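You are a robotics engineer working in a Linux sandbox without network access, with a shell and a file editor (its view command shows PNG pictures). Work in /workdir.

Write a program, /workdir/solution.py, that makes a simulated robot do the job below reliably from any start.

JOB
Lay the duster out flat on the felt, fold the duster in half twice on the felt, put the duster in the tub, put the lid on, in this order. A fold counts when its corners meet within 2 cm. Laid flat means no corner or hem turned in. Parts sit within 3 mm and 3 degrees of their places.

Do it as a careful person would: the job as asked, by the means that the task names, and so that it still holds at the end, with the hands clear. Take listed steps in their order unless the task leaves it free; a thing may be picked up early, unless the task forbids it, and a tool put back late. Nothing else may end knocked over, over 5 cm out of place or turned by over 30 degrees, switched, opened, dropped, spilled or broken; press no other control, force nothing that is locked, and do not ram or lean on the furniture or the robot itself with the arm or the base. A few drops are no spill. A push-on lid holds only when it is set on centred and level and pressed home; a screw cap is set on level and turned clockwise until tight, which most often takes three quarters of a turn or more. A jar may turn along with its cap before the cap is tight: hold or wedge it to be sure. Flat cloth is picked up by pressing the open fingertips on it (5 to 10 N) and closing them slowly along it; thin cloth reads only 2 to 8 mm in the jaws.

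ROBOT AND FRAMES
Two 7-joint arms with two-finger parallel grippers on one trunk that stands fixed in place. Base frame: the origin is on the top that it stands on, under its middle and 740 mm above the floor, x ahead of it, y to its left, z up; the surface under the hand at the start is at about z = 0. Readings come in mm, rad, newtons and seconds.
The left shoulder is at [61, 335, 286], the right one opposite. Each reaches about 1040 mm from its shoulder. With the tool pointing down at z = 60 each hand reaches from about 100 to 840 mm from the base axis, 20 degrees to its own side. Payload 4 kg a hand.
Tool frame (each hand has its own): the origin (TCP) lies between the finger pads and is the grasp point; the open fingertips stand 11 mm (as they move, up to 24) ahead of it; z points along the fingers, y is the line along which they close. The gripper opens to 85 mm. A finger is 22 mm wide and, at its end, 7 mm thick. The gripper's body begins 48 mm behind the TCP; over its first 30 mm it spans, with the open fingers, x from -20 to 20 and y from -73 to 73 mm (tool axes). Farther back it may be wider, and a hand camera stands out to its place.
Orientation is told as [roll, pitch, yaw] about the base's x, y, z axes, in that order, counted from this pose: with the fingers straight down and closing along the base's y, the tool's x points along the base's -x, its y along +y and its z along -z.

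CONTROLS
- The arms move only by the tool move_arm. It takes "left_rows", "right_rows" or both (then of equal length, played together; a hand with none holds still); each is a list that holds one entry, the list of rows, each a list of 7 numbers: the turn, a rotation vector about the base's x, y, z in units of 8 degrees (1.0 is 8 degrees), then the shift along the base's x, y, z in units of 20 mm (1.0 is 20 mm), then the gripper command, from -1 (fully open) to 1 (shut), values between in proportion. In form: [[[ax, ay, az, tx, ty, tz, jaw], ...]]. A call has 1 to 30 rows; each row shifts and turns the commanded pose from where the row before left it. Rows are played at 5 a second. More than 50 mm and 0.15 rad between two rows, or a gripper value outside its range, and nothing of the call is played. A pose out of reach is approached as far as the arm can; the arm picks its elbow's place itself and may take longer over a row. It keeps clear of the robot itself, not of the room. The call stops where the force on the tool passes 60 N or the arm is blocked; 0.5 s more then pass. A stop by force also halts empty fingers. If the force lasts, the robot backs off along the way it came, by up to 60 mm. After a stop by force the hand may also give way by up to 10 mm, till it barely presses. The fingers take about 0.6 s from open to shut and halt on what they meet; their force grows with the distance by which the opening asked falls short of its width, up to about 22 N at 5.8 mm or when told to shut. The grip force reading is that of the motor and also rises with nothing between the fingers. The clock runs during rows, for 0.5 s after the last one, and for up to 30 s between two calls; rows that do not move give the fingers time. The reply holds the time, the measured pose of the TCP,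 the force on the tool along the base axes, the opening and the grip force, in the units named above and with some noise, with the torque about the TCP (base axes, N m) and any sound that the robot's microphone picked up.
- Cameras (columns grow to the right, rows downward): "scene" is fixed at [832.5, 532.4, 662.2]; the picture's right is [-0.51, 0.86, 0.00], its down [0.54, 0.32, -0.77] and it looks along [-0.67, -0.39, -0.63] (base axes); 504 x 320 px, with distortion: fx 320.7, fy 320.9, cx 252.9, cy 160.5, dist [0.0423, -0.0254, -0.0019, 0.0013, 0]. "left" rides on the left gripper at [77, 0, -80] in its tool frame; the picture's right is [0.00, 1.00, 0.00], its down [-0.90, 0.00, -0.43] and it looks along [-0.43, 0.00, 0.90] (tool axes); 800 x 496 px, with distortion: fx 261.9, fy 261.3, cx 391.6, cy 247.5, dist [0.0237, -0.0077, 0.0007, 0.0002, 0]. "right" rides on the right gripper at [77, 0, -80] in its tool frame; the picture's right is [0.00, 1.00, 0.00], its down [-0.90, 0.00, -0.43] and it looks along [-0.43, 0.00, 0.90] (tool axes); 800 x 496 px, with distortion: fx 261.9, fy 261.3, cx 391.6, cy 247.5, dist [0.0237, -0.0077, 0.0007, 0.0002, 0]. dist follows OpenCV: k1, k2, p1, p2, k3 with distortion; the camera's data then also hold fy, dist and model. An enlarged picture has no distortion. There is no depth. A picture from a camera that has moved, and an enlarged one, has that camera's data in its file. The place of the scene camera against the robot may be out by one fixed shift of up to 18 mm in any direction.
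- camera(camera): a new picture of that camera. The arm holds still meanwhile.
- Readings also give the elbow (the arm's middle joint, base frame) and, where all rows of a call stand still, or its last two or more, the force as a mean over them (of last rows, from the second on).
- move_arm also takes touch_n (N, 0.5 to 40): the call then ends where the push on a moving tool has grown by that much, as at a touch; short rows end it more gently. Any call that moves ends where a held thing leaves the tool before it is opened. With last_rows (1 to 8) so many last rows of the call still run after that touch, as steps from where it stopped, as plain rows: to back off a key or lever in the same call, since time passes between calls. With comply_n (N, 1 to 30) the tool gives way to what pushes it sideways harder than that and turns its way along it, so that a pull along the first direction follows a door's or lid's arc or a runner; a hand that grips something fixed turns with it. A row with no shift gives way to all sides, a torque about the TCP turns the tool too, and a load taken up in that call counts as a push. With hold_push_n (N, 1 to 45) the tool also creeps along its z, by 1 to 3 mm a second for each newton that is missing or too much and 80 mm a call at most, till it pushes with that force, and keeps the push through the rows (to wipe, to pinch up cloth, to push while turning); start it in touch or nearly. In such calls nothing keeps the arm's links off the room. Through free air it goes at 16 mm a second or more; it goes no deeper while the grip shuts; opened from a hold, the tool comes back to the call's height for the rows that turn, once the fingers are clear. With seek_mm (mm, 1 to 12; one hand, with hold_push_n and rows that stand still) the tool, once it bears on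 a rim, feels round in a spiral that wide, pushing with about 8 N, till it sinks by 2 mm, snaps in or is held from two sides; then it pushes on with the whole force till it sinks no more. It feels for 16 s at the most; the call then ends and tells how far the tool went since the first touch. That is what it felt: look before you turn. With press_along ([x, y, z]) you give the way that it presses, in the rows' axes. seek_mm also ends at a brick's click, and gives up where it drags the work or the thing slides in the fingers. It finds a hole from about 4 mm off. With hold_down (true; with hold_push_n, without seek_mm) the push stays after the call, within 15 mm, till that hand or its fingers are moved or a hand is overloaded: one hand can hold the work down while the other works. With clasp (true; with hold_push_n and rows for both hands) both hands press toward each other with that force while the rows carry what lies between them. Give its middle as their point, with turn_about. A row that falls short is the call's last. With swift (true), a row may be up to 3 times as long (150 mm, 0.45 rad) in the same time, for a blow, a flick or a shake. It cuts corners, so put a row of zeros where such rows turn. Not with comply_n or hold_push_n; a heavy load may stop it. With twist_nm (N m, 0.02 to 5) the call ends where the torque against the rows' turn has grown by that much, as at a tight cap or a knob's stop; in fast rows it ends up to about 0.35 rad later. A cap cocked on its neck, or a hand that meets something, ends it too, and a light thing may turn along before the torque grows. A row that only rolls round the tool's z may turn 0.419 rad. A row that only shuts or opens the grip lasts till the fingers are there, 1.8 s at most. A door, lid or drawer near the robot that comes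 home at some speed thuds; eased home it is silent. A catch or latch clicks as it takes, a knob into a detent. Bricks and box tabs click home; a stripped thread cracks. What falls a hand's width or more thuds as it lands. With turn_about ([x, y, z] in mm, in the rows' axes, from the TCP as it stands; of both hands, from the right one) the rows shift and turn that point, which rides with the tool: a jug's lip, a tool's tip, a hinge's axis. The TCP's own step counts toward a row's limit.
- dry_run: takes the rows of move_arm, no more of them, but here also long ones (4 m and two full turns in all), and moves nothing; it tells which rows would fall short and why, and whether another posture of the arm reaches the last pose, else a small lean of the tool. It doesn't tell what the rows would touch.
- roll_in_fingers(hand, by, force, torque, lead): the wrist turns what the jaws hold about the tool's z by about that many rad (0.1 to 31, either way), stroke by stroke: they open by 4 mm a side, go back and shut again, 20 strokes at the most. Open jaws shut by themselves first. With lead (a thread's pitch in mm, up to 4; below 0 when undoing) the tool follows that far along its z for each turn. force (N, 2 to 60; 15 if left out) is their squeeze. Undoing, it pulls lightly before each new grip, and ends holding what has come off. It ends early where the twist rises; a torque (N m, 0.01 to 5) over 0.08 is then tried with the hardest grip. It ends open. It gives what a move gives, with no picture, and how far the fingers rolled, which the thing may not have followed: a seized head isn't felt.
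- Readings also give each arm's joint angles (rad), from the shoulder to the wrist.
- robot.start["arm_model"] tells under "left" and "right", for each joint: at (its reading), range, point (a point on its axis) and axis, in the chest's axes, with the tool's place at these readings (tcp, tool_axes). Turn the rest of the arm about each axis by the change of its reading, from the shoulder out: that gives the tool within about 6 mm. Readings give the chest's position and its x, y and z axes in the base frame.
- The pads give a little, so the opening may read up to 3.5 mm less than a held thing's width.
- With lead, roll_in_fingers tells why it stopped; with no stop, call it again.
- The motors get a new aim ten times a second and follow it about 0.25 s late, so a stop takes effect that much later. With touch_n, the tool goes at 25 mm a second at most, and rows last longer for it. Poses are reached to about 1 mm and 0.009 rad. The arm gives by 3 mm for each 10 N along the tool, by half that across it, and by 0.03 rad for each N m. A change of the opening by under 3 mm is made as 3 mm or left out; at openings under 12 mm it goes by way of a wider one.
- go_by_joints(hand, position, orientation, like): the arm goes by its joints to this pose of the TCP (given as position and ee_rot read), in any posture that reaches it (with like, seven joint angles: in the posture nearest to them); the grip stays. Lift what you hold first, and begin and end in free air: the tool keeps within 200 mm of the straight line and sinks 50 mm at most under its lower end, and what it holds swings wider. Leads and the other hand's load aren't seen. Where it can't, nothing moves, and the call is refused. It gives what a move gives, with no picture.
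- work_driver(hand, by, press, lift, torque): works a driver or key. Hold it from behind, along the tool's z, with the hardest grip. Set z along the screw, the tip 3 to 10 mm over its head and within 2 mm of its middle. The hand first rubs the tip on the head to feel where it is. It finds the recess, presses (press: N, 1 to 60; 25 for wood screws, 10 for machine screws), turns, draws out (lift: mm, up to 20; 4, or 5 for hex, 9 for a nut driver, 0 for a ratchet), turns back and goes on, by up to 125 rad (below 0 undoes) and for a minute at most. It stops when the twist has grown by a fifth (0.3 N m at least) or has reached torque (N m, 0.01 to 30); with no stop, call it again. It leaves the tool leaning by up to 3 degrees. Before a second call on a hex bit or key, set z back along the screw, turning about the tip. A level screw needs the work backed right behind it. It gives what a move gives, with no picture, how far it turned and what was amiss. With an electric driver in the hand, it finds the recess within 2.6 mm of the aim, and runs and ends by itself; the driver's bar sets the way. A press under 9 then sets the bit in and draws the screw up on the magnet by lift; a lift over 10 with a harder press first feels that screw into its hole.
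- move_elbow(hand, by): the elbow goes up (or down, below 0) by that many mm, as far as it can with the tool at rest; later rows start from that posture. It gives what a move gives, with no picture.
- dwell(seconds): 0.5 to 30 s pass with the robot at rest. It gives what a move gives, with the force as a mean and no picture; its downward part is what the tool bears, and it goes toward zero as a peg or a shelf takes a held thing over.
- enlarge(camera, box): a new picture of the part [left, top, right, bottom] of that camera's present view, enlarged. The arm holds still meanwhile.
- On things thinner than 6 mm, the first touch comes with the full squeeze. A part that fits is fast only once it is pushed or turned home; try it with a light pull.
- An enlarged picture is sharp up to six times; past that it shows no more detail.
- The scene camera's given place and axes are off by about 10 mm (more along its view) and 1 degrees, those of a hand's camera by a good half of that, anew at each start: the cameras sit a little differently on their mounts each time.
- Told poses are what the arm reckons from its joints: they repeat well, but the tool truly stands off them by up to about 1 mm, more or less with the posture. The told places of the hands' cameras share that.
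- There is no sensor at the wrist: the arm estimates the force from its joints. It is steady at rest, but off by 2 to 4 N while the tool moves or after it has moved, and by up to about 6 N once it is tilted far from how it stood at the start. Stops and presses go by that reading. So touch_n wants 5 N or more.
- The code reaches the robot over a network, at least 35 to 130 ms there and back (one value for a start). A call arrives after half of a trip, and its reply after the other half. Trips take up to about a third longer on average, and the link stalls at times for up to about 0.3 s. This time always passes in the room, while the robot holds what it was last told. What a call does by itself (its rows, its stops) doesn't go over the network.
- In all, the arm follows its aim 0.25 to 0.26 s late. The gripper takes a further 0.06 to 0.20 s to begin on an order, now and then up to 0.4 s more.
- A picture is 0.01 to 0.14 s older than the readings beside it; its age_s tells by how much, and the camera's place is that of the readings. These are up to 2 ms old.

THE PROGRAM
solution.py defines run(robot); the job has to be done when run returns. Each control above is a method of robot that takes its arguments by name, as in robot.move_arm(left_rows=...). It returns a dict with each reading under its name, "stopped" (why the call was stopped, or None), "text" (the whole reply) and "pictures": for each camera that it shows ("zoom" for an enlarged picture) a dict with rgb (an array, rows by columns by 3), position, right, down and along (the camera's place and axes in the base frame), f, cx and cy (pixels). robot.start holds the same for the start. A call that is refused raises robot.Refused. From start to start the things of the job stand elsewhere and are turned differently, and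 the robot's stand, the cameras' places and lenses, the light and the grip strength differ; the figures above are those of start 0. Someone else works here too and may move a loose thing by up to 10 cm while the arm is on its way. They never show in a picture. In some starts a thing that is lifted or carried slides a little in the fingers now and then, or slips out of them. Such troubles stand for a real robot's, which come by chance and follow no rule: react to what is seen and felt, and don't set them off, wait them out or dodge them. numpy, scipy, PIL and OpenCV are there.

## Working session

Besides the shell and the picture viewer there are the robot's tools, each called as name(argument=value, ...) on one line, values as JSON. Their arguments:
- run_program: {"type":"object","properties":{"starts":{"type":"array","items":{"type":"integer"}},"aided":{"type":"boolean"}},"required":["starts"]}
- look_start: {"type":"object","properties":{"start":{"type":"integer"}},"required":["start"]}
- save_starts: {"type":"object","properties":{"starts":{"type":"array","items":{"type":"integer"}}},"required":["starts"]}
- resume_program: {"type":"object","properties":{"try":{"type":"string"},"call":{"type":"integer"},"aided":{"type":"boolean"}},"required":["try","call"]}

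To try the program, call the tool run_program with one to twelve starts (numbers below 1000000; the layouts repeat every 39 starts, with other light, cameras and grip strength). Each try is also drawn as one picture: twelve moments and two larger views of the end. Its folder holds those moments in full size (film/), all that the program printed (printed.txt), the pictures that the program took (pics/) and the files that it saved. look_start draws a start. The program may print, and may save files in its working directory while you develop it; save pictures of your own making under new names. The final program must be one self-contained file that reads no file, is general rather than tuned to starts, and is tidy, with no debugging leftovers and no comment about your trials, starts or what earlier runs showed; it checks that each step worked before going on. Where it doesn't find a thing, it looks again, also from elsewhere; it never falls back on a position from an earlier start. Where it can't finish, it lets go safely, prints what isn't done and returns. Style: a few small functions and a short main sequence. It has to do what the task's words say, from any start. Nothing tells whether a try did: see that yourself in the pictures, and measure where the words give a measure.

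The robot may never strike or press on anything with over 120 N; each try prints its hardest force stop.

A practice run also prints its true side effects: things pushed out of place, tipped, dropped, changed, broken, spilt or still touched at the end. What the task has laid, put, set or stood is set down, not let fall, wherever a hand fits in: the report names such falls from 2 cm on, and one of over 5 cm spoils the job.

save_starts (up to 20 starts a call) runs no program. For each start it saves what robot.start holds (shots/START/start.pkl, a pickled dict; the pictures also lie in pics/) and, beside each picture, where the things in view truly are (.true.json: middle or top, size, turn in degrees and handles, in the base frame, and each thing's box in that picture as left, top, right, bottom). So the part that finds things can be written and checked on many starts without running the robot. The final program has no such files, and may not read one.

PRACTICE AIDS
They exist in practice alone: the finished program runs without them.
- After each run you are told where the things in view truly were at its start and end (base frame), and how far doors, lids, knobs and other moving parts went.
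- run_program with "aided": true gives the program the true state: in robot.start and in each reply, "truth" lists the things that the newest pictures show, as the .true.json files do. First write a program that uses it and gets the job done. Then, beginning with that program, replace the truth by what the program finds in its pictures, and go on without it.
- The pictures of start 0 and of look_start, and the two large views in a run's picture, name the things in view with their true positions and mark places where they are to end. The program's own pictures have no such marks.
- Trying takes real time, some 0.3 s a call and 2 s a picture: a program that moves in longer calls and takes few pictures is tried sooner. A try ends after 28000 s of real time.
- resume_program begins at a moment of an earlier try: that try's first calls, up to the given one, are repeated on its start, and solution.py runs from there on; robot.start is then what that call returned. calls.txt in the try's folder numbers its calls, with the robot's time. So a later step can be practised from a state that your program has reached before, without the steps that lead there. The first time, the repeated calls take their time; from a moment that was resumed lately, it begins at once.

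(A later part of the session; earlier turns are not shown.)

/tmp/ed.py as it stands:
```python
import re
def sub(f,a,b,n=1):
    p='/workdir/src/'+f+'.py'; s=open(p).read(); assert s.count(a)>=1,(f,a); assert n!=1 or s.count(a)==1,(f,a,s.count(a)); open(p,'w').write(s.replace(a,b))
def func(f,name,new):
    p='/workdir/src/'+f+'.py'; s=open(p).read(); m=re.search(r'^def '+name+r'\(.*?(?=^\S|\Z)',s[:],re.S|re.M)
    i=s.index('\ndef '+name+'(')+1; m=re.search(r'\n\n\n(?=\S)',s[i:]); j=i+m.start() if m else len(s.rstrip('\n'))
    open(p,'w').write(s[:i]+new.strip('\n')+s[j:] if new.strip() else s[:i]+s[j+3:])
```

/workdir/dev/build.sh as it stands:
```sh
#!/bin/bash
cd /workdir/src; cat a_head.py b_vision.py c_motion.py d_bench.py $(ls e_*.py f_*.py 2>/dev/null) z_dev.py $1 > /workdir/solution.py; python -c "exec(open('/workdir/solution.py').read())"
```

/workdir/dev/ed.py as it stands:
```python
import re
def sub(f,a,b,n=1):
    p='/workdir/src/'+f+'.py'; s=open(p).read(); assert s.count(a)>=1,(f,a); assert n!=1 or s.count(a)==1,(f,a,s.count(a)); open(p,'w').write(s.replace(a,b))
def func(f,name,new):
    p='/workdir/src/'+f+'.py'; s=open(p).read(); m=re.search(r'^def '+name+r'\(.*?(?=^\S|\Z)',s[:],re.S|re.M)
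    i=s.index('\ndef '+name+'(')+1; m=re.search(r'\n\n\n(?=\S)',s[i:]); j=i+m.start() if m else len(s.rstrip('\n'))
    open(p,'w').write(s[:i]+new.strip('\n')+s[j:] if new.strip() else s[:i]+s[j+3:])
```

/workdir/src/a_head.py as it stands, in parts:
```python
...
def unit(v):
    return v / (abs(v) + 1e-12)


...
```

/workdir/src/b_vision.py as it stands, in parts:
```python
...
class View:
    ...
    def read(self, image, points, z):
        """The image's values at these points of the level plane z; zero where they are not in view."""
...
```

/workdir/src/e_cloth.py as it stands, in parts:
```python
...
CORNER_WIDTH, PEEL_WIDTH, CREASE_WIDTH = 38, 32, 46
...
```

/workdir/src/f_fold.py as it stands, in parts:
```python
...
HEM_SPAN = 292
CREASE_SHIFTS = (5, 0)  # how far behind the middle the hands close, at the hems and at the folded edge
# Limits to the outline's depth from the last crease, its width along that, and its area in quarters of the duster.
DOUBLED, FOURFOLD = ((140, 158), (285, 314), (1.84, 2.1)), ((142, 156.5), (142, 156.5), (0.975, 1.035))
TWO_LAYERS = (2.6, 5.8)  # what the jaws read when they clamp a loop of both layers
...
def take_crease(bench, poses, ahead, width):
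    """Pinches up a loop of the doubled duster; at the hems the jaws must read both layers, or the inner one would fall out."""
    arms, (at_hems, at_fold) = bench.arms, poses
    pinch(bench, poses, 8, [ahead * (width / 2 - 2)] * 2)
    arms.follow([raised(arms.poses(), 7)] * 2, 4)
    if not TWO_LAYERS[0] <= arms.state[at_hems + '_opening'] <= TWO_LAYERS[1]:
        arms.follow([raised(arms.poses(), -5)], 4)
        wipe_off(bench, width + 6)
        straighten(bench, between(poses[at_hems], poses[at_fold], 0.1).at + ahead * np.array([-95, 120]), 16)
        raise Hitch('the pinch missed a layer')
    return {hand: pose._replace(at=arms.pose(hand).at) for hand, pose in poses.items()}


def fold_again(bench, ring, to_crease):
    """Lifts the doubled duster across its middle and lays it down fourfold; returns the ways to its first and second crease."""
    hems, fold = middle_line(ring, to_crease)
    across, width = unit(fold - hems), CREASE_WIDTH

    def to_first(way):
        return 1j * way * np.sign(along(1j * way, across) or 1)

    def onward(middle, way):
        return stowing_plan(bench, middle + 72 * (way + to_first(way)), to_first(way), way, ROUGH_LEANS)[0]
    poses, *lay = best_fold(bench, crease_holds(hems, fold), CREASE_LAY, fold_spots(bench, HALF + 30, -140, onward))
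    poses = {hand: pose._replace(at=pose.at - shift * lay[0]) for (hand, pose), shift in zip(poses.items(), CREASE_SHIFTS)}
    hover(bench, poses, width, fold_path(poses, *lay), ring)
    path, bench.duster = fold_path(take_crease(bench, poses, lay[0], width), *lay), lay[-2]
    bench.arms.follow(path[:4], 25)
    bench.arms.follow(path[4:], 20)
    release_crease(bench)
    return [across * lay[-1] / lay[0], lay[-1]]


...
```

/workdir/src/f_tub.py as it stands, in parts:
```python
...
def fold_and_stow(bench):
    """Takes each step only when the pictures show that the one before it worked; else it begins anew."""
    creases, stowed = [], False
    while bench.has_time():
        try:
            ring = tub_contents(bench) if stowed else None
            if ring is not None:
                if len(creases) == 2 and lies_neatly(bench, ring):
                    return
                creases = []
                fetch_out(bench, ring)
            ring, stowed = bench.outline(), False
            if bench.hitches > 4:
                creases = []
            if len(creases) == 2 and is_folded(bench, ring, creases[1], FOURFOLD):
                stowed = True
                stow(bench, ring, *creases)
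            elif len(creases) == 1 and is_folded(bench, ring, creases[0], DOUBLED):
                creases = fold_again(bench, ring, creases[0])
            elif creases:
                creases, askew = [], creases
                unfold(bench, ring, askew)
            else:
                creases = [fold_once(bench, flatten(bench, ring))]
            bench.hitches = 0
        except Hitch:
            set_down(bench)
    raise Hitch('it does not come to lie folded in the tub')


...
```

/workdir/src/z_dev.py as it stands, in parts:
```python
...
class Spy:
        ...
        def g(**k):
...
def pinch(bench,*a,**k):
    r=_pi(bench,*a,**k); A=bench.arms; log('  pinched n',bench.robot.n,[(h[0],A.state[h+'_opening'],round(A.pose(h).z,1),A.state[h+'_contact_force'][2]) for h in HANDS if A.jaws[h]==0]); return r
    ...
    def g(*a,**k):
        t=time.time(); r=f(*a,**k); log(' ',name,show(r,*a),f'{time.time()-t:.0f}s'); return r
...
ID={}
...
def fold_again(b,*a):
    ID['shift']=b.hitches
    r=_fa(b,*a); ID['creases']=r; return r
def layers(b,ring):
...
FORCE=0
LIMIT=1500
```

View /workdir/view/m.png

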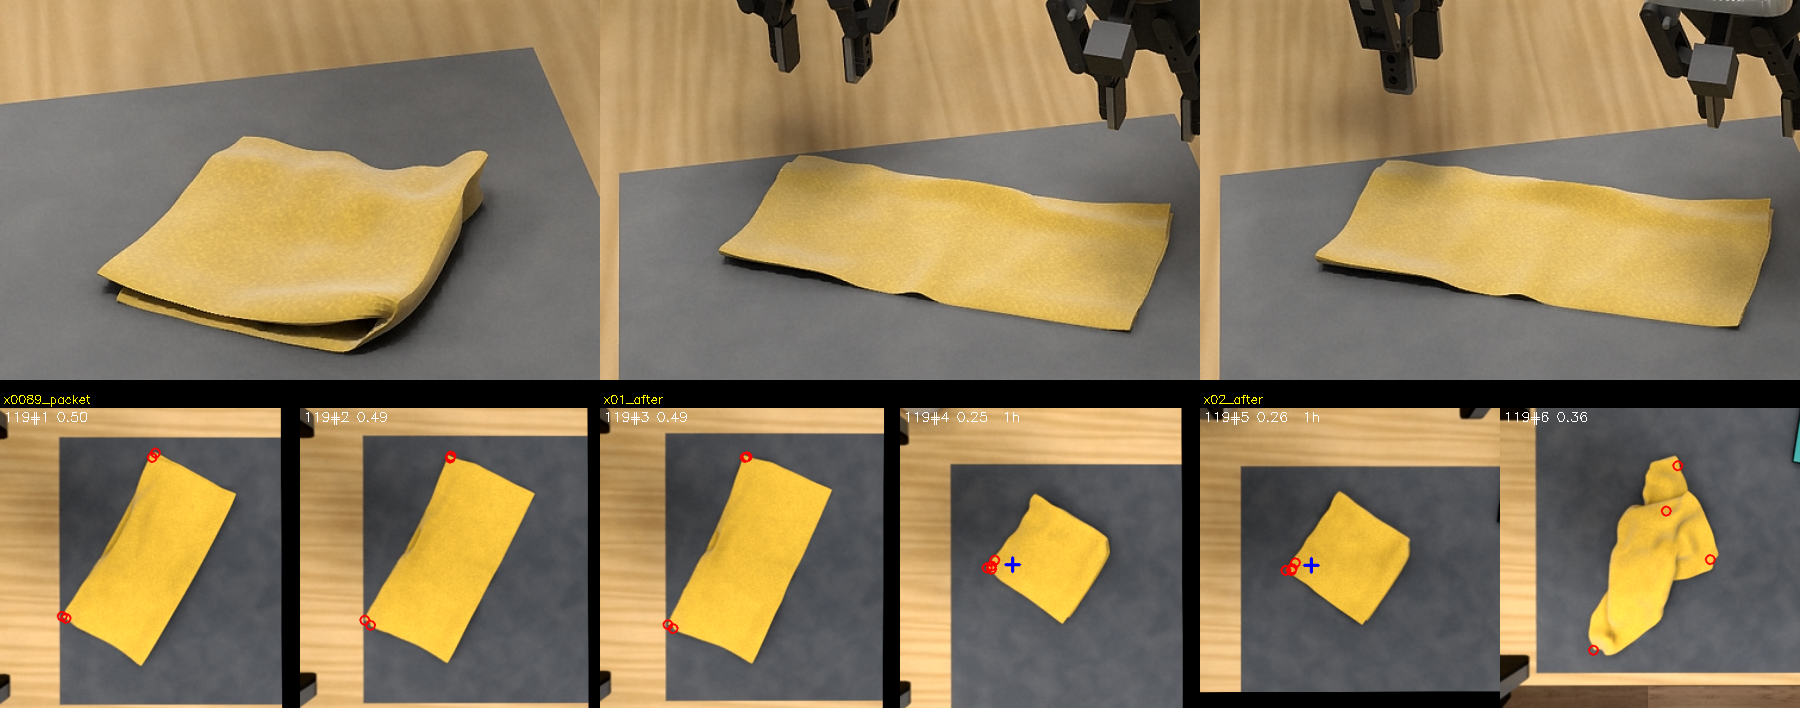

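```bash
cd /workdir; cat > /tmp/e2.py <<'E'
exec(open('/workdir/dev/ed.py').read())
sub('f_fold',"((142, 156.5), (142, 156.5), (0.975, 1.035))","((142, 156.5), (142, 157.5), (0.975, 1.035))")
sub('f_tub',"if bench.hitches > 4:","if bench.hitches > 7:")
sub('f_fold',"across, width = unit(fold - hems), CREASE_WIDTH","across, width = unit(fold - hems), LOOP_WIDTH")
sub('f_fold',"CREASE_SHIFTS = (5, 0)","LOOP_WIDTH, LOOP_FORCE = 44, 8\nCREASE_SHIFTS = (5, 0)")
sub('f_fold',"pinch(bench, poses, 8, [ahead","pinch(bench, poses, LOOP_FORCE, [ahead")
sub('z_dev',"    ID['shift']=b.hitches\n","    global LOOP_WIDTH,LOOP_FORCE\n    g=np.random.default_rng(int(time.time()*1000)); LOOP_WIDTH,LOOP_FORCE=int(g.choice([40,46])),int(g.choice([7,11])); ID['shift']=f'{b.hitches}F{LOOP_FORCE}'\n")
sub('z_dev',"LIMIT=1500","LIMIT=1700")
E
python /tmp/e2.py && bash dev/build.sh && N=8 timeout 300 python dev/mock.py 5 2>&1 | tail -3; cp -r src src_147
```

```text
[33] HITCH 109 a corner stays tucked under
[36] EXC SystemError('enough') [('run', 1662), ('fold_and_stow', 1518), ('flatten', 1137), ('has_time', 503), ('g', 1685), ('dwell', 33)]
[36] end t 240.0 calls 184 [(0.19), (0.4), (0.98), (1.0), (0.49), (0.24), (0.25)]
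```

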